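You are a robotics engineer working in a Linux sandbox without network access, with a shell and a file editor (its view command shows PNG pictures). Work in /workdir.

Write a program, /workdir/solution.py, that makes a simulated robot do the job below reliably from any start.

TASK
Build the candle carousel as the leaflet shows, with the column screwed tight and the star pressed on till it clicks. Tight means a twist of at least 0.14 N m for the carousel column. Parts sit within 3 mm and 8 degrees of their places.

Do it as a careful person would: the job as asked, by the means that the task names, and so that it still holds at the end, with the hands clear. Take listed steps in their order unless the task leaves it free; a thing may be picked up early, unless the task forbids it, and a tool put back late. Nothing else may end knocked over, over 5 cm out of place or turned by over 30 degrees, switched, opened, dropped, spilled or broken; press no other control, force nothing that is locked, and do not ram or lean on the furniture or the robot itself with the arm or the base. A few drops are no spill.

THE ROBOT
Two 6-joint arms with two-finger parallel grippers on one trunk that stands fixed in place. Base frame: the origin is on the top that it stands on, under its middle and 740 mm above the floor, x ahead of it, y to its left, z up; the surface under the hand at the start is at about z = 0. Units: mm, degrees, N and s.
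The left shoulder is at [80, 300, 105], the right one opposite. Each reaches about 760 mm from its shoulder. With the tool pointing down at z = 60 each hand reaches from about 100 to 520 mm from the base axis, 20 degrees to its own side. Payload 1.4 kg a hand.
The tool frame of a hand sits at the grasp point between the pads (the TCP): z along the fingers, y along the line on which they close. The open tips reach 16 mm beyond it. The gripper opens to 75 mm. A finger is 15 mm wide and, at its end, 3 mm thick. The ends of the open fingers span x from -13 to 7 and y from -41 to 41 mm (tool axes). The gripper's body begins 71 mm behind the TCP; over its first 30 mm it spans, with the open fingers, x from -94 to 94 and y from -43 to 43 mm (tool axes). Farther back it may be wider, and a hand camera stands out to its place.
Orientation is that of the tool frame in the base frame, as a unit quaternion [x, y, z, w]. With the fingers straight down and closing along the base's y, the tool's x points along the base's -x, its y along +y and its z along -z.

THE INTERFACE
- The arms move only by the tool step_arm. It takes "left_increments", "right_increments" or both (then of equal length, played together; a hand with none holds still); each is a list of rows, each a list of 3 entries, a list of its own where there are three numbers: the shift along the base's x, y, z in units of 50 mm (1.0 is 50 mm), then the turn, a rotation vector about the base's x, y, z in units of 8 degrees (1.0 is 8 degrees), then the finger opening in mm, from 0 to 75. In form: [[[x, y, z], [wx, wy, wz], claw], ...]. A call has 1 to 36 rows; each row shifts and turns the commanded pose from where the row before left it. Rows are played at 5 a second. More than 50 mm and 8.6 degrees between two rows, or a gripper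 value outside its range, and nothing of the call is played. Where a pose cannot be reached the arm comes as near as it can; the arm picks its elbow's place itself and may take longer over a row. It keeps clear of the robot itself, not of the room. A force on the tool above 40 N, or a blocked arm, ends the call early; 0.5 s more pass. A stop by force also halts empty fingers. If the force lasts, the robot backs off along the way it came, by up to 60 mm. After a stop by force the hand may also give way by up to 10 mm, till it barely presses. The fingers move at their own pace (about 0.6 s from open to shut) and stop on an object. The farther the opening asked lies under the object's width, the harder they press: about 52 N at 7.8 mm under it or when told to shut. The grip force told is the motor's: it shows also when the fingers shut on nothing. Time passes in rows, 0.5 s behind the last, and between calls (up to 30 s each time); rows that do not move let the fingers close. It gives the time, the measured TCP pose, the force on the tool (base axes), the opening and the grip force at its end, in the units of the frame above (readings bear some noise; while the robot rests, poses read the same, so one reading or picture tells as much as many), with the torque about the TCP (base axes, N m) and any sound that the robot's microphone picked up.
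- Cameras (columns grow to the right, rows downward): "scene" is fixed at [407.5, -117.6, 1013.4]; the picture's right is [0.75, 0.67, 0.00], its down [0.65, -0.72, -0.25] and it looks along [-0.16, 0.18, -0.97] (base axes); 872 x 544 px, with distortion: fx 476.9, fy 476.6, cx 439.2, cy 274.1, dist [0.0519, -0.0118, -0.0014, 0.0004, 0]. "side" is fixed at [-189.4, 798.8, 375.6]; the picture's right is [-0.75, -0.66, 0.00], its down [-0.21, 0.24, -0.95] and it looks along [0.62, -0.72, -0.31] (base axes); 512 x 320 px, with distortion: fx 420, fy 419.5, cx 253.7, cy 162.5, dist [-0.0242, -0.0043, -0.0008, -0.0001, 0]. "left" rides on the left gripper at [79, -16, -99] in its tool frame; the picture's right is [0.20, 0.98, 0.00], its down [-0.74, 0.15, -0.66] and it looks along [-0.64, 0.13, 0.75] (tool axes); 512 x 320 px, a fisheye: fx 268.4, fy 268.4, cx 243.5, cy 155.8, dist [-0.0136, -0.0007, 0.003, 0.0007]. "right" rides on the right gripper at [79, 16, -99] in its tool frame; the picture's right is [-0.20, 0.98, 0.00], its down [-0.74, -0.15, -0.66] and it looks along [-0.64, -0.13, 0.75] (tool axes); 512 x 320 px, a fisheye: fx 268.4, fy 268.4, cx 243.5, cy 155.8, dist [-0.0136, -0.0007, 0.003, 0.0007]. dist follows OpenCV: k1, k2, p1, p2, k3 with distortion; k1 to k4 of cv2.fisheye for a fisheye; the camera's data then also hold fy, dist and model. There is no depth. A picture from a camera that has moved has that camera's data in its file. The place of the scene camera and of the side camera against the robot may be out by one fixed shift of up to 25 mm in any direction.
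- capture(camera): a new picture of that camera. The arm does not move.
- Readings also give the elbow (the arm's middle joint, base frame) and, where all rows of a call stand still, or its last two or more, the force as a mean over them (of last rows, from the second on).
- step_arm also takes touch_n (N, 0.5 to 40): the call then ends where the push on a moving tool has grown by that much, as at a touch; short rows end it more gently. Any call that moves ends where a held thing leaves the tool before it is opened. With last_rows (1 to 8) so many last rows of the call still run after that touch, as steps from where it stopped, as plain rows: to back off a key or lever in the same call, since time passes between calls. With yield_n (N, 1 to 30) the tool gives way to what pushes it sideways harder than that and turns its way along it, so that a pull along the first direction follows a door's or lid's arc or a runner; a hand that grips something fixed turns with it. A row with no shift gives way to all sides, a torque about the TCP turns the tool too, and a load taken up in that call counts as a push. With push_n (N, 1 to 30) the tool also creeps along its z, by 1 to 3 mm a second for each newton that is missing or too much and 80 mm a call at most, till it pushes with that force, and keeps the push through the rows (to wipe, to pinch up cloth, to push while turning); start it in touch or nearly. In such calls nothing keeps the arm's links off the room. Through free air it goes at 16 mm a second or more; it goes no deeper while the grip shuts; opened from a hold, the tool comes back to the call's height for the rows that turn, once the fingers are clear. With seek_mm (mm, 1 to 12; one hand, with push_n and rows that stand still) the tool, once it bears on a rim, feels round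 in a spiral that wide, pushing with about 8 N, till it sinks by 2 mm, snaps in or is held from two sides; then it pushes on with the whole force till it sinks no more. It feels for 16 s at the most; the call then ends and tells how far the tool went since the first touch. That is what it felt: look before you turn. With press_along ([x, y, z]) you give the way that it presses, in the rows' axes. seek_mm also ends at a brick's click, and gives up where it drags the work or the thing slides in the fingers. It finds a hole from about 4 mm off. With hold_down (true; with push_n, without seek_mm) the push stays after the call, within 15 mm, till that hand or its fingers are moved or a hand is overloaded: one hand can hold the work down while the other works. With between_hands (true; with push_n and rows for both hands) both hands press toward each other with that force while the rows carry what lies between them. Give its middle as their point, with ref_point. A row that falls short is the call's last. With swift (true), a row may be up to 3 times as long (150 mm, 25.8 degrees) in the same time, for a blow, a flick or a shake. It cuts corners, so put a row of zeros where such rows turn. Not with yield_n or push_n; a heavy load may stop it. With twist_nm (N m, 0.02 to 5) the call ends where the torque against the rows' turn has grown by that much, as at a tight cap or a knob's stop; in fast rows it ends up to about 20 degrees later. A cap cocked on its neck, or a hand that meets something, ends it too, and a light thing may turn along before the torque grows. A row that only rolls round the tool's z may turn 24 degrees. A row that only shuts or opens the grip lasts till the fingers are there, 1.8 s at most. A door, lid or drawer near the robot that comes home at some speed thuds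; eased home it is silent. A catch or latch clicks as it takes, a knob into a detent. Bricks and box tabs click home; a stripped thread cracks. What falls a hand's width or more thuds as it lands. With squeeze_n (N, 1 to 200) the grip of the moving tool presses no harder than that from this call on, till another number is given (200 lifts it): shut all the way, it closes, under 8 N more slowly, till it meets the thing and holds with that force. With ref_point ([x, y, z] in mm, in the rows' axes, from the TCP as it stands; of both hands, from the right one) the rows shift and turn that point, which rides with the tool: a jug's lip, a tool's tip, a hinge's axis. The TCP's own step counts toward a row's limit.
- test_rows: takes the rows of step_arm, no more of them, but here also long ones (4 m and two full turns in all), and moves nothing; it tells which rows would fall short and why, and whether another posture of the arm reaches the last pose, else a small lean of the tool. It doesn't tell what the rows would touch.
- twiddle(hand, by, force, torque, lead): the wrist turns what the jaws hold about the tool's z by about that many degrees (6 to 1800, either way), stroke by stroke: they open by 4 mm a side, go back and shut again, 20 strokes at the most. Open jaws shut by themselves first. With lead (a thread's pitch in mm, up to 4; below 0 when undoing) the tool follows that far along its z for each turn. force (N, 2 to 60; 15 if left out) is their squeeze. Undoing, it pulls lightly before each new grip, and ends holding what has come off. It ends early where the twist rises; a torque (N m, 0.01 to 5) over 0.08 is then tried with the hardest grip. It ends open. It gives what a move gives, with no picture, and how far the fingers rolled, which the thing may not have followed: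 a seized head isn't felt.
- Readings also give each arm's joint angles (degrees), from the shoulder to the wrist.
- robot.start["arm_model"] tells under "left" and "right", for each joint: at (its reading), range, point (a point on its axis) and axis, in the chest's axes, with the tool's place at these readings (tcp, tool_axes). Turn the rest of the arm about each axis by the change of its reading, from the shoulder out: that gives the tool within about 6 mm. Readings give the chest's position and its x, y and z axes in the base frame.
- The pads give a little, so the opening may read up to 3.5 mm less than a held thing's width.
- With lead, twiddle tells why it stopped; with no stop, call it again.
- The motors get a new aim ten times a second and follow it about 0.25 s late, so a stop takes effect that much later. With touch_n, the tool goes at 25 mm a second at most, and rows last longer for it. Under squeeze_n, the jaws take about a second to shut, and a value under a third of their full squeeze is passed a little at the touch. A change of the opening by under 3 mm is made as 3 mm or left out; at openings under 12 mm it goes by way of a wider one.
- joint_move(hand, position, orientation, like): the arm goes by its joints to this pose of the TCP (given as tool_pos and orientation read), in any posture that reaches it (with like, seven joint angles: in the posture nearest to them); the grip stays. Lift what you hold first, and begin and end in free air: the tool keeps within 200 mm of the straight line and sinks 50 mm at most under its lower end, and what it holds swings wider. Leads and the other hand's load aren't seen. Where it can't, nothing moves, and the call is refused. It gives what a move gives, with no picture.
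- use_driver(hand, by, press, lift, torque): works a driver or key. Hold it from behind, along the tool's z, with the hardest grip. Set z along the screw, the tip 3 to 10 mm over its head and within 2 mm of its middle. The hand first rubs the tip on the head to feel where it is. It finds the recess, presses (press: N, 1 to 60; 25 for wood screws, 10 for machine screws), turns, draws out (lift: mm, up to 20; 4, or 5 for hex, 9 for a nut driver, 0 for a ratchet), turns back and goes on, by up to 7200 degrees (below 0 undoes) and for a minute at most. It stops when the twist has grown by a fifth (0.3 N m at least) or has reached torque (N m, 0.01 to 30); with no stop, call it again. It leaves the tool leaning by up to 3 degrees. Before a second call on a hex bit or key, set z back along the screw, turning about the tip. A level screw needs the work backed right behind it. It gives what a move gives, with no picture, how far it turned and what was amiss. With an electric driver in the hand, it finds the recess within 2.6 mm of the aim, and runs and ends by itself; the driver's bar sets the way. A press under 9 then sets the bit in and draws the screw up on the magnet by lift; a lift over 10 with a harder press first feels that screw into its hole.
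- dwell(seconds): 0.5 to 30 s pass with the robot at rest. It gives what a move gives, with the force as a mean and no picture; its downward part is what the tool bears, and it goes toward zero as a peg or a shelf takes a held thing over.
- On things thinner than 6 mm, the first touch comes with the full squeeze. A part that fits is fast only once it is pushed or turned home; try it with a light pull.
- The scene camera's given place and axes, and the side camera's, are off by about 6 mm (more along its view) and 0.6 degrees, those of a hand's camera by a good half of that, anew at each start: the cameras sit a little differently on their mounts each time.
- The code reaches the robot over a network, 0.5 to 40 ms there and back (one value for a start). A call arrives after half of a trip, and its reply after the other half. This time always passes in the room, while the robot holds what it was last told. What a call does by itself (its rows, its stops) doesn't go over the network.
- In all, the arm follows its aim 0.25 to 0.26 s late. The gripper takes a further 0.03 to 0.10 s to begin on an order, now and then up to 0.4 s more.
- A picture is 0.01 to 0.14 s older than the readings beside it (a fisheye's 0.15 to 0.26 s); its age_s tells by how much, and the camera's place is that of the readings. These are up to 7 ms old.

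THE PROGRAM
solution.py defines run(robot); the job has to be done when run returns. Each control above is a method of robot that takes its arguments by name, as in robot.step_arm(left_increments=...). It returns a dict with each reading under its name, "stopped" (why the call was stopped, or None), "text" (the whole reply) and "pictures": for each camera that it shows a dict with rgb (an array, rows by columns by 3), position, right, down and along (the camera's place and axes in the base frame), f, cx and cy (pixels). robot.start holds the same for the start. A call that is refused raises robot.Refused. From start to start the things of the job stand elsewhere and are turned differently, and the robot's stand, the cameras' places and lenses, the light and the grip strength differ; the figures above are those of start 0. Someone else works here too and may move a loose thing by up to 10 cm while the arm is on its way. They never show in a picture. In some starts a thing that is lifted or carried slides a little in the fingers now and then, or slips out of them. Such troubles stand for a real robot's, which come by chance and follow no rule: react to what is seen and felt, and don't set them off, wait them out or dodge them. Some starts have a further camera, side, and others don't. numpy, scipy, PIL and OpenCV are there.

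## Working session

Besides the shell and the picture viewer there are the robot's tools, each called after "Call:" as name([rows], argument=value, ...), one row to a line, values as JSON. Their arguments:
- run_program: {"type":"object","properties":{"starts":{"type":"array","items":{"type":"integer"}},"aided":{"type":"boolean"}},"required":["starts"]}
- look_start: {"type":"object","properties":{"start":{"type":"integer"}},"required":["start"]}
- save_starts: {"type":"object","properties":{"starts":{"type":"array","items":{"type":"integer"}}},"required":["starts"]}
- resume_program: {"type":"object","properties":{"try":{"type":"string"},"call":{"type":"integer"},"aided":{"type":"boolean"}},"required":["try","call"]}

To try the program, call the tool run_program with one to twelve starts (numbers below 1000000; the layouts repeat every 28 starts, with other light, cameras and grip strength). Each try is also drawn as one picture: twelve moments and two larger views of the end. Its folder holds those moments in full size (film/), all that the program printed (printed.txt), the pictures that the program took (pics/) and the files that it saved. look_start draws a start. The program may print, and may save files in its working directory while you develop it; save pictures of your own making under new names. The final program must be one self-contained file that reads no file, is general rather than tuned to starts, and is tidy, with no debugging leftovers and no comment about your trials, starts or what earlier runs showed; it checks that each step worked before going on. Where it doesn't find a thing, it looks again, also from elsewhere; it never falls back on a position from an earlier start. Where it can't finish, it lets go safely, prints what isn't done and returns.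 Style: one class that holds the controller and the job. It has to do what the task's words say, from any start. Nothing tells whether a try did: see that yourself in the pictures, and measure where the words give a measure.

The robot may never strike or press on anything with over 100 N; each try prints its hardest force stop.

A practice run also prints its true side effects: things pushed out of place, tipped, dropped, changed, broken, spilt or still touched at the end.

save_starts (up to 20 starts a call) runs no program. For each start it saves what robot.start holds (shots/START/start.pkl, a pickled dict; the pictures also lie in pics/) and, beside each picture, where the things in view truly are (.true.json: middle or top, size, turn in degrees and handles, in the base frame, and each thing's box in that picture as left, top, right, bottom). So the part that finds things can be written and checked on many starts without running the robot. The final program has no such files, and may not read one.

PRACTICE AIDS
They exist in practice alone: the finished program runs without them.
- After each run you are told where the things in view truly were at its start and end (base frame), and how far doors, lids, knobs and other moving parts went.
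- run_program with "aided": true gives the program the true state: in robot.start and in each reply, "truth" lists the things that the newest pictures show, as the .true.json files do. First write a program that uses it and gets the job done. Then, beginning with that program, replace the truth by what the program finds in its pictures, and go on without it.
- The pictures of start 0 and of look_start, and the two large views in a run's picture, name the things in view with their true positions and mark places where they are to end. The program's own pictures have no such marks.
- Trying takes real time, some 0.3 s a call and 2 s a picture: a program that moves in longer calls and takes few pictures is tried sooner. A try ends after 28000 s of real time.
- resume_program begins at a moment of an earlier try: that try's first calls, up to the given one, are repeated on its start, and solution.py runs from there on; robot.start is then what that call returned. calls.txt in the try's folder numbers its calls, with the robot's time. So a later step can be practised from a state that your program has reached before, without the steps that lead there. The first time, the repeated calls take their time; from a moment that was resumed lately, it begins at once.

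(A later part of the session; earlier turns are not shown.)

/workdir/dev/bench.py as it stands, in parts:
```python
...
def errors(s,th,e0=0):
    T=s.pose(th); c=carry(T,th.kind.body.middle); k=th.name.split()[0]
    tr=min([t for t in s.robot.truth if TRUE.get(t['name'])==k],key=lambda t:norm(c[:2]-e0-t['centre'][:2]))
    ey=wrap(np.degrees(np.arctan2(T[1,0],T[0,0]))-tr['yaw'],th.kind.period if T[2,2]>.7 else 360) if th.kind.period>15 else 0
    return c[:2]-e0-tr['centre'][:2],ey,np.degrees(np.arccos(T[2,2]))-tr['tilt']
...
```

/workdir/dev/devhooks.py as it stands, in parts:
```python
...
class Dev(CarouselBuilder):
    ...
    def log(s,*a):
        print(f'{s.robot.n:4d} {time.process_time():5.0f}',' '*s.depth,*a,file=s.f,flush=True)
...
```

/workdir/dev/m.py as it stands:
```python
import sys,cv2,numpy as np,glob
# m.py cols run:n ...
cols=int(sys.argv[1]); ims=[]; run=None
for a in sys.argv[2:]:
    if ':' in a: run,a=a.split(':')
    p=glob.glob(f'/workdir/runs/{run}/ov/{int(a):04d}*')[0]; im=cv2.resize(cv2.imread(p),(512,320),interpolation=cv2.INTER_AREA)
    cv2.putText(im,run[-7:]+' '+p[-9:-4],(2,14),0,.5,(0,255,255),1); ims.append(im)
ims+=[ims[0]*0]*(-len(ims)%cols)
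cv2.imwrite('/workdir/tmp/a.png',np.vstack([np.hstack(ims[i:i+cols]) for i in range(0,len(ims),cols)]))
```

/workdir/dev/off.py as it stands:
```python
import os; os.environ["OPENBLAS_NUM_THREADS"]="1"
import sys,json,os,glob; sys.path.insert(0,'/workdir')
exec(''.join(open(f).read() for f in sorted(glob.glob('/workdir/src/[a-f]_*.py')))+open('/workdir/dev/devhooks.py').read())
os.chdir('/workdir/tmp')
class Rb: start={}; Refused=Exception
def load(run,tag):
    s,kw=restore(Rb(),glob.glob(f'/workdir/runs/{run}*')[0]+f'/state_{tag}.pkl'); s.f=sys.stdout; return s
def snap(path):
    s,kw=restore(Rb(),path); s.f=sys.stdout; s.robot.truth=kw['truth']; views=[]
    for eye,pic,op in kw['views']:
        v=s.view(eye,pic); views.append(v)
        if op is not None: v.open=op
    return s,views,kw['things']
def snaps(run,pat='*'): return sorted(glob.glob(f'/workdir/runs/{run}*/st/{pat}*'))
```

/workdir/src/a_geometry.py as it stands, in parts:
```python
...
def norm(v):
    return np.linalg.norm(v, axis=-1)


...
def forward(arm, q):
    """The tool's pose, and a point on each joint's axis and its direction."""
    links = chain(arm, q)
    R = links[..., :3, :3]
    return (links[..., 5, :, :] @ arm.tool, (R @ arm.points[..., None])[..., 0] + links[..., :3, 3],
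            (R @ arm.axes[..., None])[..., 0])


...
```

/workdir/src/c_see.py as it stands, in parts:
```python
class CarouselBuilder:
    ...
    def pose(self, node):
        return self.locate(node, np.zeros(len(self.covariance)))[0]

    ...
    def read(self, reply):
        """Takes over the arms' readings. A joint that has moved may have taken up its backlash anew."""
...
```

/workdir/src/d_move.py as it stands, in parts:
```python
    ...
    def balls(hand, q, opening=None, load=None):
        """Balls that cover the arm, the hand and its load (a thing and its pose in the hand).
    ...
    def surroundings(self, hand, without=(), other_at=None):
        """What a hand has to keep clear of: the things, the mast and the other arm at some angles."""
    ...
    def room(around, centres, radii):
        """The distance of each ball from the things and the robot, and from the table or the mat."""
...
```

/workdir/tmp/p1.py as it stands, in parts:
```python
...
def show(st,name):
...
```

Call:
run_program(starts=[112,113,115,121,123,124,126,129,130,131,132,136], aided=true)

```text
start 112: the program ran to its end; ended at 1643 s after 935 calls; force stops 0; side effects: none; picture: runs/038_start112/film.png
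truly, at the start (base frame, mm): carousel dish middle [316.0, 99.0, 21.0], turned -78.0 degrees; short red candle middle [270.0, 416.0, 51.0], turned -90.0 degrees; short red candle middle [270.0, 372.0, 51.0], turned -90.0 degrees; short red candle middle [270.0, 328.0, 51.0], turned -90.0 degrees; short red candle middle [270.0, 284.0, 51.0], turned -90.0 degrees; bell yoke middle [259.0, -118.0, 23.0], turned -17.0 degrees; chime bell middle [216.0, -197.0, 20.0], turned 78.0 degrees; chime bell middle [374.0, -283.0, 20.0], turned -86.0 degrees; carousel collar middle [379.0, 306.0, 19.0], turned 54.0 degrees; vane wheel middle [496.0, -212.0, 19.0], turned 115.0 degrees; carousel column middle [430.0, -45.0, 97.0], turned -90.0 degrees; top star middle [328.0, 465.0, 15.0], turned -45.0 degrees; candle rack middle [270.0, 350.0, 18.0], turned -90.0 degrees; carousel leaflet middle [600.0, 301.0, 133.0], turned -89.0 degrees; blue prep board middle [340.0, 100.0, 4.0], turned -90.0 degrees; grey prep board middle [205.0, 100.0, -231.0], turned -90.0 degrees
truly, at the end (base frame, mm): carousel dish middle [305.0, 112.0, 21.0], turned -92.0 degrees; short red candle middle [263.0, 158.0, 54.0], turned -169.0 degrees; short red candle middle [259.0, 71.0, 54.0], turned 104.0 degrees; short red candle middle [351.0, 154.0, 54.0], turned -48.0 degrees; short red candle middle [347.0, 67.0, 54.0], turned -110.0 degrees; bell yoke middle [305.0, 112.0, 137.0], turned -5.0 degrees; chime bell middle [356.0, 108.0, 141.0], turned 151.0 degrees; chime bell middle [256.0, 116.0, 141.0], turned -25.0 degrees; carousel collar middle [306.0, 112.0, 153.0], turned 13.0 degrees; vane wheel middle [305.0, 113.0, 176.0], turned 179.0 degrees; carousel column middle [305.0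, 112.0, 111.0], turned -77.0 degrees; top star middle [305.0, 112.0, 215.0], turned 178.0 degrees; candle rack middle [270.0, 350.0, 18.0], turned -90.0 degrees; blue prep board middle [340.0, 101.0, 4.0], turned -90.0 degrees; carousel leaflet middle [600.0, 301.0, 133.0], turned -89.0 degrees
column: the column does not get tight
The carousel is built.

start 113: the program ran to its end; ended at 1426 s after 789 calls; force stops 0; side effects: none; picture: runs/038_start113/film.png
truly, at the start (base frame, mm): carousel dish middle [364.0, 8.0, 21.0], turned 90.0 degrees; short red candle middle [270.0, 316.0, 51.0], turned -90.0 degrees; short red candle middle [270.0, 272.0, 51.0], turned -90.0 degrees; short red candle middle [270.0, 228.0, 51.0], turned -90.0 degrees; short red candle middle [270.0, 184.0, 51.0], turned -90.0 degrees; bell yoke middle [261.0, -268.0, 23.0], turned -134.0 degrees; chime bell middle [179.0, -383.0, 17.0], turned -129.0 degrees; chime bell middle [339.0, -148.0, 20.0], turned -2.0 degrees; carousel collar middle [414.0, 153.0, 19.0], turned 8.0 degrees; vane wheel middle [466.0, -281.0, 20.0], turned 55.0 degrees; carousel column middle [430.0, -145.0, 97.0], turned -90.0 degrees; top star middle [418.0, 236.0, 15.0], turned 132.0 degrees; candle rack middle [270.0, 250.0, 18.0], turned -90.0 degrees; carousel leaflet middle [588.0, 200.0, 133.0], turned -90.0 degrees; blue prep board middle [340.0, 0.0, 4.0], turned -90.0 degrees
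truly, at the end (base frame, mm): carousel dish middle [365.0, 7.0, 21.0], turned 89.0 degrees; short red candle middle [322.0, 52.0, 54.0], turned -149.0 degrees; short red candle middle [321.0, -36.0, 54.0], turned -121.0 degrees; short red candle middle [409.0, 51.0, 54.0], turned -148.0 degrees; short red candle middle [408.0, -37.0, 54.0], turned -107.0 degrees; bell yoke middle [365.0, 8.0, 137.0], turned 179.0 degrees; chime bell middle [416.0, 7.0, 141.0], turned 81.0 degrees; chime bell middle [316.0, 9.0, 141.0], turned 23.0 degrees; carousel collar middle [365.0, 7.0, 153.0], turned 21.0 degrees; vane wheel middle [365.0, 7.0, 176.0], turned 89.0 degrees; carousel column middle [365.0, 7.0, 111.0], turned -92.0 degrees; top star middle [365.0, 7.0, 215.0], turned 0.0 degrees; candle rack middle [268.0, 249.0, 18.0], turned -90.0 degrees; carousel leaflet middle [588.0, 200.0, 133.0], turned -90.0 degrees
yoke: the left hand was held up: stopped in row 6 (left hand): the held thing left the tool; the commanded pose is now the measured one
The carousel is built.

start 115: the program ran to its end; ended at 1082 s after 588 calls; force stops 0; side effects: none; picture: runs/038_start115/film.png
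truly, at the start (base frame, mm): carousel dish middle [282.0, -65.0, 21.0], turned -118.0 degrees; short red candle middle [220.0, 216.0, 51.0], turned -90.0 degrees; short red candle middle [220.0, 172.0, 51.0], turned -90.0 degrees; short red candle middle [220.0, 128.0, 51.0], turned -90.0 degrees; short red candle middle [220.0, 84.0, 51.0], turned -90.0 degrees; bell yoke middle [128.0, -243.0, 18.0], turned 94.0 degrees; chime bell middle [145.0, -479.0, 20.0], turned 69.0 degrees; chime bell middle [180.0, -336.0, 20.0], turned -88.0 degrees; carousel collar middle [406.0, 199.0, 19.0], turned -80.0 degrees; vane wheel middle [398.0, -380.0, 20.0], turned -42.0 degrees; carousel column middle [380.0, -245.0, 97.0], turned -90.0 degrees; top star middle [387.0, 252.0, 15.0], turned -39.0 degrees; carousel leaflet middle [545.0, 117.0, 133.0], turned -90.0 degrees; candle rack middle [220.0, 150.0, 18.0], turned -90.0 degrees; blue prep board middle [290.0, -100.0, 4.0], turned -90.0 degrees
truly, at the end (base frame, mm): carousel dish middle [287.0, -68.0, 21.0], turned -121.0 degrees; short red candle middle [271.0, -7.0, 54.0], turned -165.0 degrees; short red candle middle [227.0, -82.0, 54.0], turned -153.0 degrees; short red candle middle [347.0, -53.0, 54.0], turned -60.0 degrees; short red candle middle [302.0, -128.0, 54.0], turned -138.0 degrees; bell yoke middle [128.0, -243.0, 18.0], turned 94.0 degrees; chime bell middle [145.0, -479.0, 20.0], turned 69.0 degrees; chime bell middle [180.0, -336.0, 20.0], turned -88.0 degrees; carousel collar middle [406.0, 199.0, 19.0], turned -80.0 degrees; vane wheel middle [398.0, -380.0, 20.0], turned -42.0 degrees; carousel column middle [287.0, -68.0, 111.0], turned -90.0 degrees; top star middle [387.0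, 252.0, 15.0], turned -39.0 degrees; blue prep board middle [290.0, -100.0, 4.0], turned -90.0 degrees; candle rack middle [219.0, 149.0, 18.0], turned -90.0 degrees
yoke: no grip brings the yoke to its place
yoke: the left hand was held up: out of reach
yoke: the left hand was held up: out of reach
yoke: the left hand was held up: out of reach
yoke: the left hand was held up: out of reach
yoke: the left hand was held up: out of reach
yoke: the left hand was held up: out of reach
yoke: the left hand was held up: out of reach
yoke: the left hand was held up: out of reach
Stopped: the yoke can't be mounted
Not done: the wheel is not mounted, the yoke is not mounted, the star is not mounted, the collar is not mounted, the bell is not mounted, the bell 2 is not mounted

start 121: the program ran to its end; ended at 1606 s after 848 calls; force stops 0; side effects: none; picture: runs/038_start121/film.png
truly, at the start (base frame, mm): carousel dish middle [290.0, 150.0, 21.0], turned -90.0 degrees; short red candle middle [220.0, 466.0, 51.0], turned -90.0 degrees; short red candle middle [220.0, 422.0, 51.0], turned -90.0 degrees; short red candle middle [220.0, 378.0, 51.0], turned -90.0 degrees; short red candle middle [220.0, 334.0, 51.0], turned -90.0 degrees; bell yoke middle [134.0, -11.0, 22.0], turned -154.0 degrees; chime bell middle [157.0, -238.0, 20.0], turned 51.0 degrees; chime bell middle [265.0, 8.0, 20.0], turned -30.0 degrees; carousel collar middle [384.0, 308.0, 19.0], turned -91.0 degrees; vane wheel middle [362.0, -192.0, 20.0], turned -164.0 degrees; carousel column middle [380.0, 5.0, 97.0], turned -90.0 degrees; top star middle [326.0, 312.0, 15.0], turned 89.0 degrees; carousel leaflet middle [550.0, 377.0, 133.0], turned -89.0 degrees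; blue prep board middle [290.0, 150.0, 4.0], turned -90.0 degrees; candle rack middle [220.0, 400.0, 18.0], turned -90.0 degrees
truly, at the end (base frame, mm): carousel dish middle [290.0, 150.0, 21.0], turned -90.0 degrees; short red candle middle [247.0, 194.0, 54.0], turned -77.0 degrees; short red candle middle [246.0, 107.0, 54.0], turned 105.0 degrees; short red candle middle [334.0, 194.0, 54.0], turned -166.0 degrees; short red candle middle [334.0, 106.0, 54.0], turned -92.0 degrees; bell yoke middle [290.0, 150.0, 137.0], turned -90.0 degrees; chime bell middle [290.0, 99.0, 141.0], turned 160.0 degrees; chime bell middle [290.0, 199.0, 141.0], turned 2.0 degrees; carousel collar middle [291.0, 151.0, 153.0], turned -123.0 degrees; vane wheel middle [290.0, 149.0, 176.0], turned -136.0 degrees; carousel column middle [290.0, 150.0, 111.0], turned -75.0 degrees; top star middle [290.0, 150.0, 215.0], turned 89.0 degrees; candle rack middle [221.0, 398.0, 18.0], turned -90.0 degrees; blue prep board middle [290.0, 150.0, 4.0], turned -90.0 degrees; carousel leaflet middle [550.0, 377.0, 133.0], turned -89.0 degrees
The carousel is built.

start 123: the program ran to its end; ended at 1901 s after 960 calls; force stops 0; side effects: none; picture: runs/038_start123/film.png
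truly, at the start (base frame, mm): carousel dish middle [344.0, 90.0, 21.0], turned -22.0 degrees; short red candle middle [252.0, 409.0, 51.0], turned -89.0 degrees; short red candle middle [253.0, 365.0, 51.0], turned -89.0 degrees; short red candle middle [254.0, 321.0, 51.0], turned -89.0 degrees; short red candle middle [255.0, 277.0, 51.0], turned -89.0 degrees; bell yoke middle [254.0, -338.0, 11.0], turned 3.0 degrees; chime bell middle [196.0, -214.0, 20.0], turned 40.0 degrees; chime bell middle [190.0, 17.0, 20.0], turned 98.0 degrees; carousel collar middle [390.0, 271.0, 19.0], turned -116.0 degrees; vane wheel middle [442.0, -210.0, 20.0], turned 161.0 degrees; carousel column middle [421.0, -49.0, 97.0], turned -89.0 degrees; top star middle [441.0, 244.0, 15.0], turned 86.0 degrees; candle rack middle [253.0, 343.0, 18.0], turned -89.0 degrees; carousel leaflet middle [600.0, 337.0, 133.0], turned -91.0 degrees; blue prep board middle [328.0, 94.0, 4.0], turned -89.0 degrees
truly, at the end (base frame, mm): carousel dish middle [345.0, 92.0, 21.0], turned -23.0 degrees; short red candle middle [321.0, 149.0, 54.0], turned 157.0 degrees; short red candle middle [288.0, 68.0, 54.0], turned 82.0 degrees; short red candle middle [402.0, 115.0, 54.0], turned -81.0 degrees; short red candle middle [369.0, 34.0, 54.0], turned -115.0 degrees; bell yoke middle [345.0, 92.0, 137.0], turned 159.0 degrees; chime bell middle [392.0, 73.0, 141.0], turned 98.0 degrees; chime bell middle [299.0, 110.0, 141.0], turned 120.0 degrees; carousel collar middle [345.0, 91.0, 153.0], turned -171.0 degrees; vane wheel middle [345.0, 92.0, 176.0], turned -159.0 degrees; carousel column middle [345.0, 92.0, 111.0], turned -62.0 degrees; top star middle [345.0, 92.0, 215.0], turned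 157.0 degrees; candle rack middle [252.0, 341.0, 18.0], turned -89.0 degrees; blue prep board middle [328.0, 94.0, 4.0], turned -89.0 degrees; carousel leaflet middle [600.0, 337.0, 133.0], turned -91.0 degrees
yoke: the yoke can't be found
star: the right hand has missed the star
The carousel is built.

start 124: the program ran to its end; ended at 1391 s after 763 calls; force stops 0; side effects: none; picture: runs/038_start124/film.png
truly, at the start (base frame, mm): carousel dish middle [327.0, 92.0, 21.0], turned -89.0 degrees; short red candle middle [249.0, 406.0, 51.0], turned -89.0 degrees; short red candle middle [250.0, 362.0, 51.0], turned -89.0 degrees; short red candle middle [251.0, 318.0, 51.0], turned -89.0 degrees; short red candle middle [252.0, 274.0, 51.0], turned -89.0 degrees; bell yoke middle [184.0, -26.0, 23.0], turned 98.0 degrees; chime bell middle [180.0, -221.0, 19.0], turned 84.0 degrees; chime bell middle [212.0, -298.0, 20.0], turned 41.0 degrees; carousel collar middle [334.0, 414.0, 19.0], turned 95.0 degrees; vane wheel middle [427.0, -175.0, 20.0], turned 166.0 degrees; carousel column middle [421.0, -51.0, 97.0], turned -89.0 degrees; top star middle [441.0, 225.0, 15.0], turned -12.0 degrees; candle rack middle [251.0, 340.0, 18.0], turned -89.0 degrees; carousel leaflet middle [598.0, 342.0, 133.0], turned -92.0 degrees; blue prep board middle [327.0, 92.0, 4.0], turned -89.0 degrees
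truly, at the end (base frame, mm): carousel dish middle [327.0, 93.0, 21.0], turned -88.0 degrees; short red candle middle [282.0, 135.0, 54.0], turned -180.0 degrees; short red candle middle [285.0, 48.0, 54.0], turned 104.0 degrees; short red candle middle [370.0, 138.0, 54.0], turned -45.0 degrees; short red candle middle [373.0, 50.0, 54.0], turned -120.0 degrees; bell yoke middle [327.0, 92.0, 137.0], turned 92.0 degrees; chime bell middle [329.0, 42.0, 141.0], turned -172.0 degrees; chime bell middle [326.0, 141.0, 141.0], turned 106.0 degrees; carousel collar middle [327.0, 92.0, 153.0], turned 81.0 degrees; vane wheel middle [328.0, 92.0, 176.0], turned -178.0 degrees; carousel column middle [327.0, 93.0, 111.0], turned -57.0 degrees; top star middle [327.0, 93.0, 215.0], turned 92.0 degrees; candle rack middle [250.0, 339.0, 18.0], turned -89.0 degrees; blue prep board middle [327.0, 92.0, 4.0], turned -89.0 degrees; carousel leaflet middle [598.0, 342.0, 133.0], turned -92.0 degrees
The carousel is built.

start 126: the program ran to its end; ended at 1293 s after 715 calls; force stops 0; side effects: none; picture: runs/038_start126/film.png
truly, at the start (base frame, mm): carousel dish middle [338.0, 39.0, 21.0], turned 99.0 degrees; short red candle middle [263.0, 336.0, 51.0], turned -91.0 degrees; short red candle middle [262.0, 292.0, 51.0], turned -91.0 degrees; short red candle middle [261.0, 248.0, 51.0], turned -91.0 degrees; short red candle middle [259.0, 204.0, 51.0], turned -91.0 degrees; bell yoke middle [182.0, -203.0, 23.0], turned 28.0 degrees; chime bell middle [180.0, -32.0, 20.0], turned 47.0 degrees; chime bell middle [232.0, -277.0, 20.0], turned -25.0 degrees; carousel collar middle [443.0, 373.0, 19.0], turned -79.0 degrees;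 vane wheel middle [412.0, -241.0, 20.0], turned -148.0 degrees; carousel column middle [411.0, -129.0, 97.0], turned -91.0 degrees; top star middle [386.0, 273.0, 15.0], turned 151.0 degrees; candle rack middle [261.0, 270.0, 18.0], turned -91.0 degrees; carousel leaflet middle [588.0, 200.0, 133.0], turned -90.0 degrees; blue prep board middle [325.0, 18.0, 4.0], turned -91.0 degrees
truly, at the end (base frame, mm): carousel dish middle [339.0, 38.0, 21.0], turned 99.0 degrees; short red candle middle [288.0, 74.0, 54.0], turned -157.0 degrees; short red candle middle [375.0, 89.0, 54.0], turned -35.0 degrees; short red candle middle [303.0, -12.0, 54.0], turned -112.0 degrees; short red candle middle [389.0, 2.0, 54.0], turned -95.0 degrees; bell yoke middle [339.0, 38.0, 137.0], turned 100.0 degrees; chime bell middle [331.0, 87.0, 141.0], turned 71.0 degrees; chime bell middle [348.0, -11.0, 141.0], turned 67.0 degrees; carousel collar middle [339.0, 38.0, 153.0], turned -143.0 degrees; vane wheel middle [339.0, 39.0, 176.0], turned -127.0 degrees; carousel column middle [339.0, 38.0, 111.0], turned -98.0 degrees; top star middle [339.0, 38.0, 215.0], turned 99.0 degrees; candle rack middle [260.0, 269.0, 18.0], turned -92.0 degrees; carousel leaflet middle [588.0, 200.0, 133.0], turned -90.0 degrees; blue prep board middle [325.0, 18.0, 4.0], turned -91.0 degrees
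The carousel is built.

start 129: the program ran to its end; ended at 1422 s after 822 calls; force stops 0; side effects: none; picture: runs/038_start129/film.png
truly, at the start (base frame, mm): carousel dish middle [340.0, 0.0, 21.0], turned -90.0 degrees; short red candle middle [270.0, 316.0, 51.0], turned -90.0 degrees; short red candle middle [270.0, 272.0, 51.0], turned -90.0 degrees; short red candle middle [270.0, 228.0, 51.0], turned -90.0 degrees; short red candle middle [270.0, 184.0, 51.0], turned -90.0 degrees; bell yoke middle [304.0, -211.0, 23.0], turned -107.0 degrees; chime bell middle [214.0, -360.0, 20.0], turned -13.0 degrees; chime bell middle [314.0, -372.0, 20.0], turned 116.0 degrees; carousel collar middle [451.0, 135.0, 19.0], turned -134.0 degrees; vane wheel middle [421.0, -235.0, 20.0], turned 178.0 degrees; carousel column middle [430.0, -145.0, 97.0], turned -90.0 degrees; top star middle [372.0, 386.0, 15.0], turned -102.0 degrees; candle rack middle [270.0, 250.0, 18.0], turned -90.0 degrees; carousel leaflet middle [591.0, 217.0, 133.0], turned -90.0 degrees; blue prep board middle [340.0, 0.0, 4.0], turned -90.0 degrees
truly, at the end (base frame, mm): carousel dish middle [342.0, -1.0, 21.0], turned -90.0 degrees; short red candle middle [298.0, 43.0, 54.0], turned -71.0 degrees; short red candle middle [386.0, 42.0, 54.0], turned -57.0 degrees; short red candle middle [298.0, -44.0, 54.0], turned -120.0 degrees; short red candle middle [385.0, -45.0, 54.0], turned -91.0 degrees; bell yoke middle [342.0, -1.0, 137.0], turned -89.0 degrees; chime bell middle [340.0, 49.0, 141.0], turned 163.0 degrees; chime bell middle [343.0, -50.0, 141.0], turned 160.0 degrees; carousel collar middle [342.0, -1.0, 153.0], turned -148.0 degrees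; vane wheel middle [342.0, -1.0, 176.0], turned -136.0 degrees; carousel column middle [342.0, -1.0, 111.0], turned -87.0 degrees; top star middle [342.0, -1.0, 215.0], turned 89.0 degrees; candle rack middle [272.0, 252.0, 18.0], turned -90.0 degrees; carousel leaflet middle [591.0, 217.0, 133.0], turned -90.0 degrees
candle 4: the dish is not where it was
bell: the left hand was held up: None
The carousel is built.

start 130: the program ran to its end; ended at 1402 s after 792 calls; force stops 0; side effects: none; picture: runs/038_start130/film.png
truly, at the start (base frame, mm): carousel dish middle [365.0, 36.0, 21.0], turned 163.0 degrees; short red candle middle [270.0, 316.0, 51.0], turned -90.0 degrees; short red candle middle [270.0, 272.0, 51.0], turned -90.0 degrees; short red candle middle [270.0, 228.0, 51.0], turned -90.0 degrees; short red candle middle [270.0, 184.0, 51.0], turned -90.0 degrees; bell yoke middle [219.0, -228.0, 23.0], turned 113.0 degrees; chime bell middle [203.0, -411.0, 17.0], turned 167.0 degrees; chime bell middle [291.0, -346.0, 20.0], turned -178.0 degrees; carousel collar middle [467.0, 166.0, 19.0], turned -82.0 degrees; vane wheel middle [439.0, -287.0, 20.0], turned -176.0 degrees; carousel column middle [430.0, -145.0, 97.0], turned -90.0 degrees; top star middle [451.0, 299.0, 15.0], turned -54.0 degrees; candle rack middle [270.0, 250.0, 18.0], turned -90.0 degrees; carousel leaflet middle [597.0, 181.0, 133.0], turned -92.0 degrees; blue prep board middle [340.0, 0.0, 4.0], turned -90.0 degrees
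truly, at the end (base frame, mm): carousel dish middle [366.0, 35.0, 21.0], turned 162.0 degrees; short red candle middle [337.0, 90.0, 54.0], turned -163.0 degrees; short red candle middle [311.0, 7.0, 54.0], turned -108.0 degrees; short red candle middle [420.0, 64.0, 54.0], turned -77.0 degrees; short red candle middle [394.0, -20.0, 54.0], turned -108.0 degrees; bell yoke middle [366.0, 35.0, 137.0], turned 162.0 degrees; chime bell middle [414.0, 19.0, 141.0], turned -13.0 degrees; chime bell middle [319.0, 51.0, 141.0], turned -137.0 degrees; carousel collar middle [366.0, 35.0, 153.0], turned -101.0 degrees; vane wheel middle [365.0, 36.0, 176.0], turned -152.0 degrees; carousel column middle [366.0, 35.0, 111.0], turned -69.0 degrees; top star middle [366.0, 35.0, 215.0], turned 163.0 degrees; candle rack middle [270.0, 250.0, 18.0], turned -90.0 degrees
The carousel is built.

start 131: the program ran to its end; ended at 1356 s after 778 calls; force stops 0; side effects: none; picture: runs/038_start131/film.png
truly, at the start (base frame, mm): carousel dish middle [349.0, 183.0, 21.0], turned 10.0 degrees; short red candle middle [247.0, 492.0, 51.0], turned -89.0 degrees; short red candle middle [248.0, 448.0, 51.0], turned -89.0 degrees; short red candle middle [248.0, 404.0, 51.0], turned -89.0 degrees; short red candle middle [249.0, 360.0, 51.0], turned -89.0 degrees; bell yoke middle [180.0, 60.0, 23.0], turned -75.0 degrees; chime bell middle [197.0, -234.0, 18.0], turned 70.0 degrees; chime bell middle [306.0, -89.0, 20.0], turned -10.0 degrees; carousel collar middle [440.0, 421.0, 19.0], turned 103.0 degrees; vane wheel middle [197.0, -110.0, 20.0], turned -7.0 degrees; carousel column middle [414.0, 33.0, 97.0], turned -89.0 degrees; top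 star middle [351.0, 378.0, 15.0], turned 136.0 degrees; blue prep board middle [322.0, 177.0, 4.0], turned -89.0 degrees; carousel leaflet middle [603.0, 286.0, 133.0], turned -90.0 degrees; candle rack middle [248.0, 426.0, 18.0], turned -89.0 degrees
truly, at the end (base frame, mm): carousel dish middle [349.0, 183.0, 21.0], turned 9.0 degrees; short red candle middle [298.0, 220.0, 54.0], turned -173.0 degrees; short red candle middle [312.0, 133.0, 54.0], turned 114.0 degrees; short red candle middle [385.0, 234.0, 54.0], turned -158.0 degrees; short red candle middle [399.0, 147.0, 54.0], turned 173.0 degrees; bell yoke middle [349.0, 183.0, 137.0], turned 9.0 degrees; chime bell middle [399.0, 191.0, 141.0], turned 81.0 degrees; chime bell middle [300.0, 176.0, 141.0], turned 29.0 degrees; carousel collar middle [349.0, 183.0, 153.0], turned 68.0 degrees; vane wheel middle [349.0, 183.0, 176.0], turned 54.0 degrees; carousel column middle [349.0, 183.0, 111.0], turned -85.0 degrees; top star middle [349.0, 183.0, 216.0], turned 38.0 degrees; candle rack middle [247.0, 425.0, 18.0], turned -90.0 degrees; blue prep board middle [322.0, 177.0, 4.0], turned -89.0 degrees; carousel leaflet middle [603.0, 286.0, 133.0], turned -90.0 degrees
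star: out of the left hand's reach
star: out of the left hand's reach
star: out of the left hand's reach
star: out of the left hand's reach
star: out of the left hand's reach
star: out of the left hand's reach
star: out of the left hand's reach
star: out of the left hand's reach
star: out of the left hand's reach
Stopped: the star can't be mounted
Not done: the star is not fast

start 132: the program ran to its end; ended at 1471 s after 853 calls; force stops 0; side effects: none; picture: runs/038_start132/film.png
truly, at the start (base frame, mm): carousel dish middle [328.0, 123.0, 21.0], turned 96.0 degrees; short red candle middle [245.0, 429.0, 51.0], turned -90.0 degrees; short red candle middle [245.0, 385.0, 51.0], turned -90.0 degrees; short red candle middle [245.0, 341.0, 51.0], turned -90.0 degrees; short red candle middle [245.0, 297.0, 51.0], turned -90.0 degrees; bell yoke middle [254.0, -84.0, 23.0], turned 136.0 degrees; chime bell middle [191.0, -192.0, 20.0], turned -104.0 degrees; chime bell middle [404.0, -265.0, 20.0], turned 131.0 degrees; carousel collar middle [325.0, 403.0, 19.0], turned -74.0 degrees; vane wheel middle [296.0, -260.0, 20.0], turned -178.0 degrees; carousel column middle [406.0, -32.0, 97.0], turned -90.0 degrees; top star middle [372.0, 378.0, 15.0], turned -147.0 degrees; candle rack middle [245.0, 363.0, 18.0], turned -90.0 degrees; carousel leaflet middle [588.0, 370.0, 133.0], turned -92.0 degrees; blue prep board middle [316.0, 113.0, 4.0], turned -90.0 degrees
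truly, at the end (base frame, mm): carousel dish middle [329.0, 123.0, 21.0], turned 96.0 degrees; short red candle middle [281.0, 162.0, 54.0], turned -83.0 degrees; short red candle middle [289.0, 75.0, 54.0], turned 109.0 degrees; short red candle middle [368.0, 171.0, 54.0], turned -37.0 degrees; short red candle middle [377.0, 84.0, 54.0], turned -116.0 degrees; bell yoke middle [329.0, 123.0, 137.0], turned -175.0 degrees; chime bell middle [379.0, 127.0, 141.0], turned -41.0 degrees; chime bell middle [280.0, 119.0, 141.0], turned -163.0 degrees; carousel collar middle [329.0, 123.0, 153.0], turned -114.0 degrees; vane wheel middle [330.0, 123.0, 176.0], turned -130.0 degrees; carousel column middle [329.0, 123.0, 111.0], turned -70.0 degrees; top star middle [329.0, 123.0, 215.0], turned 8.0 degrees; candle rack middle [245.0, 362.0, 18.0], turned -90.0 degrees; blue prep board middle [316.0, 113.0, 4.0], turned -90.0 degrees; carousel leaflet middle [588.0, 370.0, 133.0], turned -92.0 degrees
candle 4: something is in the way of the left hand
The carousel is built.

start 136: the program ran to its end; ended at 1589 s after 913 calls; force stops 0; side effects: none; picture: runs/038_start136/film.png
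truly, at the start (base frame, mm): carousel dish middle [357.0, 120.0, 21.0], turned 70.0 degrees; short red candle middle [270.0, 416.0, 51.0], turned -90.0 degrees; short red candle middle [270.0, 372.0, 51.0], turned -90.0 degrees; short red candle middle [270.0, 328.0, 51.0], turned -90.0 degrees; short red candle middle [270.0, 284.0, 51.0], turned -90.0 degrees; bell yoke middle [194.0, -79.0, 23.0], turned -164.0 degrees; chime bell middle [240.0, -252.0, 20.0], turned 149.0 degrees; chime bell middle [367.0, -44.0, 20.0], turned 147.0 degrees; carousel collar middle [331.0, 314.0, 19.0], turned 52.0 degrees; vane wheel middle [367.0, -270.0, 20.0], turned 53.0 degrees; carousel column middle [430.0, -45.0, 97.0], turned -90.0 degrees; top star middle [403.0, 316.0, 15.0], turned -90.0 degrees; candle rack middle [270.0, 350.0, 18.0], turned -90.0 degrees; carousel leaflet middle [588.0, 300.0, 133.0], turned -90.0 degrees; blue prep board middle [340.0, 100.0, 4.0], turned -90.0 degrees
truly, at the end (base frame, mm): carousel dish middle [357.0, 118.0, 21.0], turned 67.0 degrees; short red candle middle [334.0, 176.0, 54.0], turned -86.0 degrees; short red candle middle [299.0, 96.0, 54.0], turned -110.0 degrees; short red candle middle [415.0, 141.0, 54.0], turned -70.0 degrees; short red candle middle [380.0, 61.0, 54.0], turned -114.0 degrees; bell yoke middle [358.0, 118.0, 137.0], turned -113.0 degrees; chime bell middle [338.0, 73.0, 141.0], turned -163.0 degrees; chime bell middle [378.0, 165.0, 141.0], turned 169.0 degrees; carousel collar middle [358.0, 119.0, 153.0], turned 3.0 degrees; vane wheel middle [358.0, 118.0, 176.0], turned 66.0 degrees; carousel column middle [357.0, 118.0, 111.0], turned -69.0 degrees; top star middle [357.0, 118.0,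 215.0], turned 66.0 degrees; candle rack middle [270.0, 350.0, 18.0], turned -89.0 degrees; blue prep board middle [340.0, 100.0, 4.0], turned -90.0 degrees; carousel leaflet middle [588.0, 300.0, 133.0], turned -90.0 degrees
The carousel is built.
```

```bash
cd /workdir; cat > show.sh <<'E'
#!/bin/bash
# show.sh RUN_startS from to [width]
awk -v a=$2 -v b=$3 '$1>=a && $1<=b' /workdir/runs/$1/log.txt | sed 's/\.0\([] ,]\)/\1/g; s/  */ /g' | cut -c1-${4:-200}
E
chmod +x show.sh; for r in runs/038_*; do echo == $r; grep '!!\|leant' $r/log.txt | cut -c1-140 | head -4; done; grep -n "plan yoke" runs/038_start115/log.txt
```

```text
== runs/038_start112
 317   107    !! RuntimeError('the column does not get tight') 
== runs/038_start113
 420   129    !! RuntimeError('the left hand was held up: stopped in row 6 (left hand): the held thing left the tool; the commanded pose is 
== runs/038_start115
 553   161   !! RuntimeError('no grip brings the yoke to its place') 
 580   183    !! RuntimeError('the left hand was held up: out of reach') 
 581   184    !! RuntimeError('the left hand was held up: out of reach') 
 582   184    !! RuntimeError('the left hand was held up: out of reach') 
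== runs/038_start121
== runs/038_start123
 150   133    !! RuntimeError("the yoke can't be found") 
 555   282    !! RuntimeError("the yoke can't be found") 
 872   363    !! RuntimeError('the right hand has missed the star') 
== runs/038_start124
== runs/038_start126
== runs/038_start129
 388   114    !! RuntimeError('the dish is not where it was') 
 488   139    !! RuntimeError('the left hand was held up: None') 
== runs/038_start130
== runs/038_start131
 739   216    !! RuntimeError("out of the left hand's reach") 
 743   217    !! RuntimeError("out of the left hand's reach") 
 747   218    !! RuntimeError("out of the left hand's reach") 
 751   218    !! RuntimeError("out of the left hand's reach") 
== runs/038_start132
 480   146    !! RuntimeError('something is in the way of the left hand') 
== runs/038_start136
378: 564   182   plan yoke left tilt 66 stop None
```

```bash
cd /workdir; ./show.sh 038_start115 545 588 230;  awk '$1>=560 && $1<=584' runs/038_start115/moves.txt | cut -c1-120; echo; ./show.sh 038_start131 715 752; awk '$1>=728 && $1<=745' runs/038_start131/moves.txt | cut -c1-120
```

```text
 547 141 look mat:0.73/270 sur 3
 547 144 hunt yoke right False [0.44 0.44 0.43 0.4 0.2 ] [ 135. -242. 12.] yaw 93 tilt 7 TRUE ([128, -243, 18], 94, 29)
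 553 145 look mat:0.86/331 yoke:0.21/260 sur 1
 553 150 hunt yoke left True [0.64 0.59 0.44 0.32 0.41] [ 128. -247. 16.] yaw 95 tilt 27 TRUE ([128, -243, 18], 94, 29)
 553 161 !! RuntimeError('no grip brings the yoke to its place') 
 553 161 > back_off
 553 161 > mount yoke
 553 161 > find yoke
 558 162 look mat:0.71/271 sur 1
 558 165 hunt yoke right False [0.45 0.38 0.44 0.42 0.21] [ 128. -247. 16.] yaw 95 tilt 27 TRUE ([128, -243, 18], 94, 29)
 564 166 look mat:0.90/304 sur 1
 564 171 hunt yoke left True [0.46 0.53 0.6 0.51 0.29] [ 128. -248. 15.] yaw 95 tilt 26 TRUE ([128, -243, 18], 94, 29)
 564 182 plan yoke left tilt 66 stop None
 564 182 > pick left hand yoke
 569 183 recover yoke True [0.76 0.75 0.77 0.29] 380 moved [ 3.2 -0.2 4.1] [-1.3 -1.4 -1.8]
 569 183 look yoke:0.77/379 sur 3
 571 183 look yoke:0.61/460 sur 2
 580 183 reply ["left hand out of reach, approached as far as the arm can: row 3 (row 3: the arm would meet the robot's body; short by 4 mm and 2 degrees)"]
 580 183 !! RuntimeError('the left hand was held up: out of reach') 
 580 183 > back_off
 580 183 > mount yoke
 580 183 > find yoke
 581 184 reply ["left hand out of reach, approached as far as the arm can: row 1 (row 1: the arm would meet the robot's body; short by 11 mm and 3 degrees)"]
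 581 184 !! RuntimeError('the left hand was held up: out of reach') 
 581 184 > back_off
 581 184 > mount yoke
 581 184 > find yoke
 582 184 reply ["left hand out of reach, approached as far as the arm can: row 1 (row 1: the arm would meet the robot's body; short by 10 mm and 3 degrees)"]
 582 184 !! RuntimeError('the left hand was held up: out of reach') 
 582 184 > back_off
 582 184 > mount yoke
 582 184 > find yoke
 583 185 reply ["left hand out of reach, approached as far as the arm can: row 1 (row 1: the arm would meet the robot's body; short by 11 mm and 3 degrees)"]
 583 185 !! RuntimeError('the left hand was held up: out of reach') 
 583 185 > back_off
 583 185 > mount yoke
 583 185 > find yoke
 584 185 reply ["left hand out of reach, approached as far as the arm can: row 1 (row 1: the arm would meet the robot's body; short by 10 mm and 3 degrees)"]
 584 185 !! RuntimeError('the left hand was held up: out of reach') 
 584 185 > back_off
 584 185 > mount yoke
 584 185 > find yoke
 585 186 reply ["left hand out of reach, approached as far as the arm can: row 1 (row 1: the arm would meet the robot's body; short by 10 mm and 3 degrees)"]
 585 186 !! RuntimeError('the left hand was held up: out of reach') 
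 585 186 > back_off
 585 186 > mount yoke
 585 186 > find yoke
 586 186 reply ["left hand out of reach, approached as far as the arm can: row 1 (row 1: the arm would meet the robot's body; short by 10 mm and 3 degrees)"]
 586 186 !! RuntimeError('the left hand was held up: out of reach') 
 586 186 > back_off
 586 186 > mount yoke
 586 186 > find yoke
 587 187 reply ["left hand out of reach, approached as far as the arm can: row 1 (row 1: the arm would meet the robot's body; short by 11 mm and 3 degrees)"]
 587 187 !! RuntimeError('the left hand was held up: out of reach') 
 587 187 > back_off
 588 187 reply ["left hand out of reach, approached as far as the arm can: row 1 (row 1: the arm would meet the robot's body; short by 11 mm and 3 degrees)"]
 588 187 > back_off
 588 187 END [('wheel', 'is not mounted'), ('yoke', 'is not mounted'), ('star', 'is not mounted'), ('collar', 'is not mounted'), ('bell', 'is not mounted'), ('bell 2', 'is not mounted')]
560 r 10 want [-52.89 -17.77   0.01 -16.12   0.71   0.4 ] miss [ 1.42 -0.55 -0.09 -0.03  1.68  0.92] b [ 0.83  0.29 -0.1
563 l 29 want [ 88.51  78.03 -36.85  -9.24 -21.39 -40.96] miss [-0.91  0.12 -1.56  0.77 -1.03 -0.85] b [ 1.21  0.7  -0.8
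565 r 2 want [-1.45  0.55  0.01  0.05 -1.66 -0.9 ] miss [0.18 0.39 0.01 0.11 0.72 0.29] b [ 1.72 -0.07 -0.16 -0.07  1.09
568 l 10 want [ -1.49   0.97  17.51 -28.18 -19.53 -26.83] miss [-0.74 -0.56  0.39 -0.15  0.03  0.02] b [ 0.53  0.8  -1.5
570 l 4 want [ 2.55  2.96 -4.7   3.91  1.87 -0.48] miss [ 0.55 -0.38  0.45 -0.17 -0.27 -0.01] b [-0.02  0.42 -1.35  0.86
572 l 5 want [-0.02  2.06 -1.13 -1.26  0.56  0.89] miss [-0.01  0.09 -0.35  0.43  0.02 -0.28] b [ 0.25  0.27 -1.17  0.79
573 l 2 want [ 0.    0.53  0.   -0.53 -0.64  0.32] miss [-0.03  0.   -0.22 -0.01 -0.13 -0.23] b [ 0.24  0.3  -1.26  0.92
574 l 2 want [0.32 0.   0.   0.   0.97 1.11] miss [-0.45 -0.01 -0.02  0.06 -1.   -1.31] b [ 0.23  0.3  -1.35  0.92  0.  
575 l 2 want [0.38 0.   0.   0.32 0.89 0.36] miss [-0.41 -0.02 -0.08  0.12 -0.74 -0.85] b [ 0.05  0.3  -1.36  0.94 -0.27
576 l 2 want [0.48 0.   0.   0.   0.99 0.7 ] miss [-0.7   0.12 -0.19  0.11 -1.21 -1.22] b [-0.12  0.29 -1.39  0.98 -0.49
577 l 2 want [0.66 0.   0.   0.   1.08 1.36] miss [-0.72 -0.02 -0.17  0.13 -1.49 -1.55] b [-0.39  0.34 -1.47  1.02 -0.78
578 l 2 want [0.89 0.   0.   0.   2.07 1.97] miss [-1.3   0.23 -0.53  0.35 -2.84 -2.97] b [-0.7   0.33 -1.54  1.08 -1.08
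579 l 2 want [1.27 0.   0.   0.53 2.7  1.92] miss [-1.48  0.13 -0.1  -0.02 -3.42 -3.73] b [-1.04  0.42 -1.75  1.21 -1.4 
580 l 2 want [1.37 0.   0.   0.   3.03 3.73] miss [-0.64  0.18 -0.39  0.   -3.84 -4.14] b [-1.4   0.48 -1.79  1.21 -1.73
581 l 32 want [-88.81 -84.68  26.69  33.2   42.22  72.12] miss [ 88.81  84.67 -26.69 -33.19 -42.23 -72.2 ] b [-1.4   0.4
582 l 32 want [-88.81 -84.67  26.69  33.19  42.23  72.2 ] miss [ 88.82  84.67 -26.69 -33.19 -42.23 -72.19] b [-1.4   0.4
583 l 32 want [-88.82 -84.67  26.69  33.19  42.23  72.19] miss [ 88.84  84.68 -26.69 -33.18 -42.19 -72.19] b [-1.4   0.4
584 l 32 want [-88.84 -84.68  26.69  33.18  42.19  72.19] miss [ 88.84  84.68 -26.69 -33.18 -42.19 -72.19] b [-1.4   0.4

 715 211 look star:0.57/179 candle 2:0.09/16 sur 6
 717 211 trim [ 0.1 0.1 -1.4 0. -0.1 0. ] -> [ 0.1 0.1 -0.9 0.1 -0.2 0. ] 1
 718 211 look star:0.47/188 candle 2:0.09/8 sur 1
 719 211 grip star gap 17.6 pad in part [-0. 0.8 1.4]
 719 211 > lift left hand
 721 212 look star:0.51/82 candle 2:0.26/23 sur 2
 721 212 > come_over left hand
 724 212 look star:0.60/82 sur 0
 728 212 look dish:0.50/78 column:0.50/63 star:0.47/154 candle 2:0.38/10 candle 4:0.29/10 yoke:0.36/62 collar:0.26/6 bell 2:0.25/10 sur 3
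 730 212 > enter left hand
 732 213 recover star True [0.59 0.59 0.6 0.59] 165 moved [ 0. -0. -0.2] [1.1 0.1 0.5]
 732 214 look column:0.54/90 star:0.59/165 candle 2:0.38/10 candle 4:0.29/10 yoke:0.34/62 sur 2
 732 214 offset [ 0.5 0.2 19.3] rot [1.1 0.5 1.1] F [1.3 1.2 0.6] [('star', [350, 183, 238], 40, 2)]
 733 214 trim [-8.5 -1.2 -2.8 -0.2 -1.9 -0.5] -> [-0.6 0.6 -0.3 -0.2 -0.2 -0.4] 1
 735 214 look column:0.50/80 star:0.59/165 candle 2:0.33/10 candle 4:0.28/10 yoke:0.33/72 collar:0.39/41 sur 3
 735 214 offset [-2.8 1.3 13. ] rot [-0.4 -1.4 1.2] F [-1.1 0.1 -0.7] [('star', [346, 182, 232], 40, 1)]
 735 214 trim [-0.6 0.6 -0.4 -0.2 -0.2 -0.5] -> 0
 739 215 look column:0.49/45 star:0.31/133 candle 2:0.37/10 candle 4:0.32/10 sur 4 AMISS star
 739 215 offset [-0.4 -1.4 2. ] rot [ 0.4 -0.1 0.9] F [-0.6 1.8 4.3] [('star', [352, 180, 220], 40, 10)]
 739 216 recover star True [0.63 0.62 0.62 0.35] 135 moved [0.1 1.2 0.4] [ 8.8 -0.3 0.4]
 739 216 > lower left hand
 739 216 !! RuntimeError("out of the left hand's reach") 
 739 216 > back_off
 739 216 > mount star
 743 217 look column:0.45/38 star:0.55/136 candle 2:0.31/7 sur 4
 743 217 offset [-0.4 0.4 0.4] rot [10.1 0.1 1.6] F [-1.6 0.2 3.3] [('star', [352, 180, 218], 40, 11)]
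 743 217 > lower left hand
 743 217 !! RuntimeError("out of the left hand's reach") 
 743 217 > back_off
 743 217 > mount star
 747 218 look dish:0.50/72 column:0.39/39 star:0.62/135 candle 2:0.20/8 candle 4:0.20/8 sur 1
 747 218 offset [-0.3 0.2 0.3] rot [10.4 0.1 2.1] F [-1.7 1. 3.4] [('star', [352, 180, 218], 40, 11)]
 747 218 > lower left hand
 747 218 !! RuntimeError("out of the left hand's reach") 
 747 218 > back_off
 747 218 > mount star
 751 218 look column:0.32/31 star:0.59/153 sur 2
 751 218 offset [-0.3 0.4 0.5] rot [10.6 0.2 2.1] F [-1.1 0.4 2.8] [('star', [352, 180, 218], 40, 11)]
 751 218 > lower left hand
 751 218 !! RuntimeError("out of the left hand's reach") 
 751 218 > back_off
 751 218 > mount star
730 l 6 want [ 14.26   2.52  13.92 -26.19  13.61  10.76] miss [ 0.05 -0.11 -0.23  0.43  0.29  0.36] b [-0.33 -0.96  1.39
733 l 2 want [ 0.   -1.76  3.29 -3.4   0.    0.  ] miss [ 0.16 -0.13  0.45 -1.    0.01  0.21] b [-0.29 -1.04  1.24  0.32
736 l 7 want [-0.02  2.51  1.31 -1.48 -0.02 -0.01] miss [ 0.18 -0.35 -0.36 -0.34 -0.16  0.08] b [-0.23 -1.08  1.42 -0.11
741 r 6 want [  0.5  -12.92  27.27 -23.83   2.25  -0.54] miss [ 0.22  0.15 -0.34  0.31 -0.03 -0.16] b [-0.01 -0.13  0.74
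745 r 6 want [ -1.75  13.29 -27.03  23.39  -2.6    0.62] miss [-0.19  0.65 -0.96  0.31 -0.41  0.18] b [ 0.16  0.06  0.56
```

```bash
cd /workdir; cat > tmp/z5.py <<'E'
exec(open('/workdir/dev/off.py').read())
for run,c in (('038_start115','0571'),):
    s,views,th=snap(snaps(run,c+'*observe')[0])
    h=s.left; print(h.q.round(1),s.pose(h).round(2), s.right.q.round(), h.errors.round(1))
    C,R=s.balls(h,h.q); ar=s.surroundings(h,[s.yoke]); t,g=s.room(ar,C,R); print('margin',ar.margin)
    for i in np.argsort(t)[:8]: print(i,len(C),C[i].round(),R[i],t[i].round(1),'mast',(norm(C[i,:2])-55-R[i]).round(1))
    print(np.c_[C[-13:],R[-13:]].round())
    print(forward(s.right.arm,s.right.q)[1].round())
import glob
for r in ('035_start3',):
    for p in snaps(r,'*observe_yoke')[:12]:
        s,views,th=snap(p); print(p[-30:],s.left.q.round(),s.right.q.round())
E
python tmp/z5.py; python dev/m.py 2 038_start115:564 569 571 558; ls runs/038_start115/film | head -20
```

```text
[ 74.2  39.4  76.5  36.6  50.8 -68.2] [[   0.72    0.49   -0.49  133.1 ]
 [   0.22   -0.83   -0.52 -231.  ]
 [  -0.66    0.26   -0.7    39.77]
 [   0.      0.      0.      1.  ]] [-15. -42. 100.  70.  91.   0.] [[ 0.   0.2 -0.1 -1.4  0.3 -2.5]
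 [ 0.   0.1  0.1  0.2  0.3  0. ]
 [-0.   0.   0.   0.   0.   0. ]]
margin 9
12 86 [ 135. -246.  103.] 12.0 15.4 mast 213.3
16 86 [ 127. -243.  138.] 15.0 15.5 mast 204.1
24 86 [ 123. -235.  136.] 15.0 17.8 mast 195.5
20 86 [ 130. -238.  101.] 12.0 18.1 mast 204.6
69 86 [ 234. -148.   53.] 14.0 18.8 mast 207.9
17 86 [ 119. -243.  152.] 13.0 18.8 mast 203.0
9 86 [ 135. -249.   83.] 9.0 19.8 mast 218.8
25 86 [ 115. -236.  149.] 13.0 21.1 mast 194.3
[[  58.  297.   63.   43.]
 [  63.  278.  104.   43.]
 [  72.  245.  145.   43.]
 [  80.  213.  185.   43.]
 [  89.  180.  226.   43.]
 [  97.  147.  266.   43.]
 [ 106.  114.  307.   43.]
 [ 119.   67.  295.   43.]
 [ 133.   20.  284.   43.]
 [ 146.  -27.  273.   43.]
 [ 160.  -75.  261.   43.]
 [ 173. -122.  250.   43.]
 [ 197. -204.  211.   43.]]
[[  60. -300.   64.]
 [  79. -305.  105.]
 [ -90. -260.  302.]
 [  81. -306.  482.]
 [ 161. -327.  467.]
 [ 164. -328.  414.]]
rt3/st/0394_0_observe_yoke.pkl [ 71.  36.  81.  36.  49. -69.] [-15. -42. 100.  70.  91.   1.]
rt3/st/0396_0_observe_yoke.pkl [ 73.  40.  77.  37.  50. -68.] [-15. -42. 100.  70.  91.   1.]
rt3/st/0399_0_observe_yoke.pkl [ 74.  42.  75.  35.  50. -68.] [-15. -42. 100.  70.  91.   1.]
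rt3/st/0401_0_observe_yoke.pkl [ 74.  42.  75.  35.  49. -68.] [-15. -42. 100.  70.  91.   1.]
rt3/st/0404_0_observe_yoke.pkl [ 74.  41.  71.  41.  49. -68.] [-15. -42. 100.  70.  91.   1.]
rt3/st/0406_0_observe_yoke.pkl [ 33. -12. 106.  33.  38. -27.] [-15. -42. 100.  70.  91.   1.]
rt3/st/0409_0_observe_yoke.pkl [ 33. -12. 106.  33.  38. -27.] [ 59. -40. 124.  46. 105.  17.]
rt3/st/0412_0_observe_yoke.pkl [ 42.  -4. 107.  19.  43. -18.] [ 59. -40. 124.  46. 105.  17.]
rt3/st/0422_0_observe_yoke.pkl [ 42.  -3. 107.  20.  43. -21.] [ 59. -40. 124.  46. 105.  17.]
rt3/st/0427_0_observe_yoke.pkl [ 42.  -3. 107.  20.  43. -21.] [ 59. -40. 124.  46. 105.  17.]
rt3/st/0431_0_observe_yoke.pkl [ 42.  -1. 107.  21.  43. -22.] [ 59. -40. 124.  46. 105.  17.]
rt3/st/0434_0_observe_yoke.pkl [ 42.  -3. 117.   8.  43. -20.] [ 59. -40. 124.  46. 105.  17.]
00_0s.png
01_37s.png
02_92s.png
03_115s.png
04_175s.png
05_247s.png
06_345s.png
07_483s.png
08_667s.png
09_783s.png
10_918s.png
11_1082s.png
```

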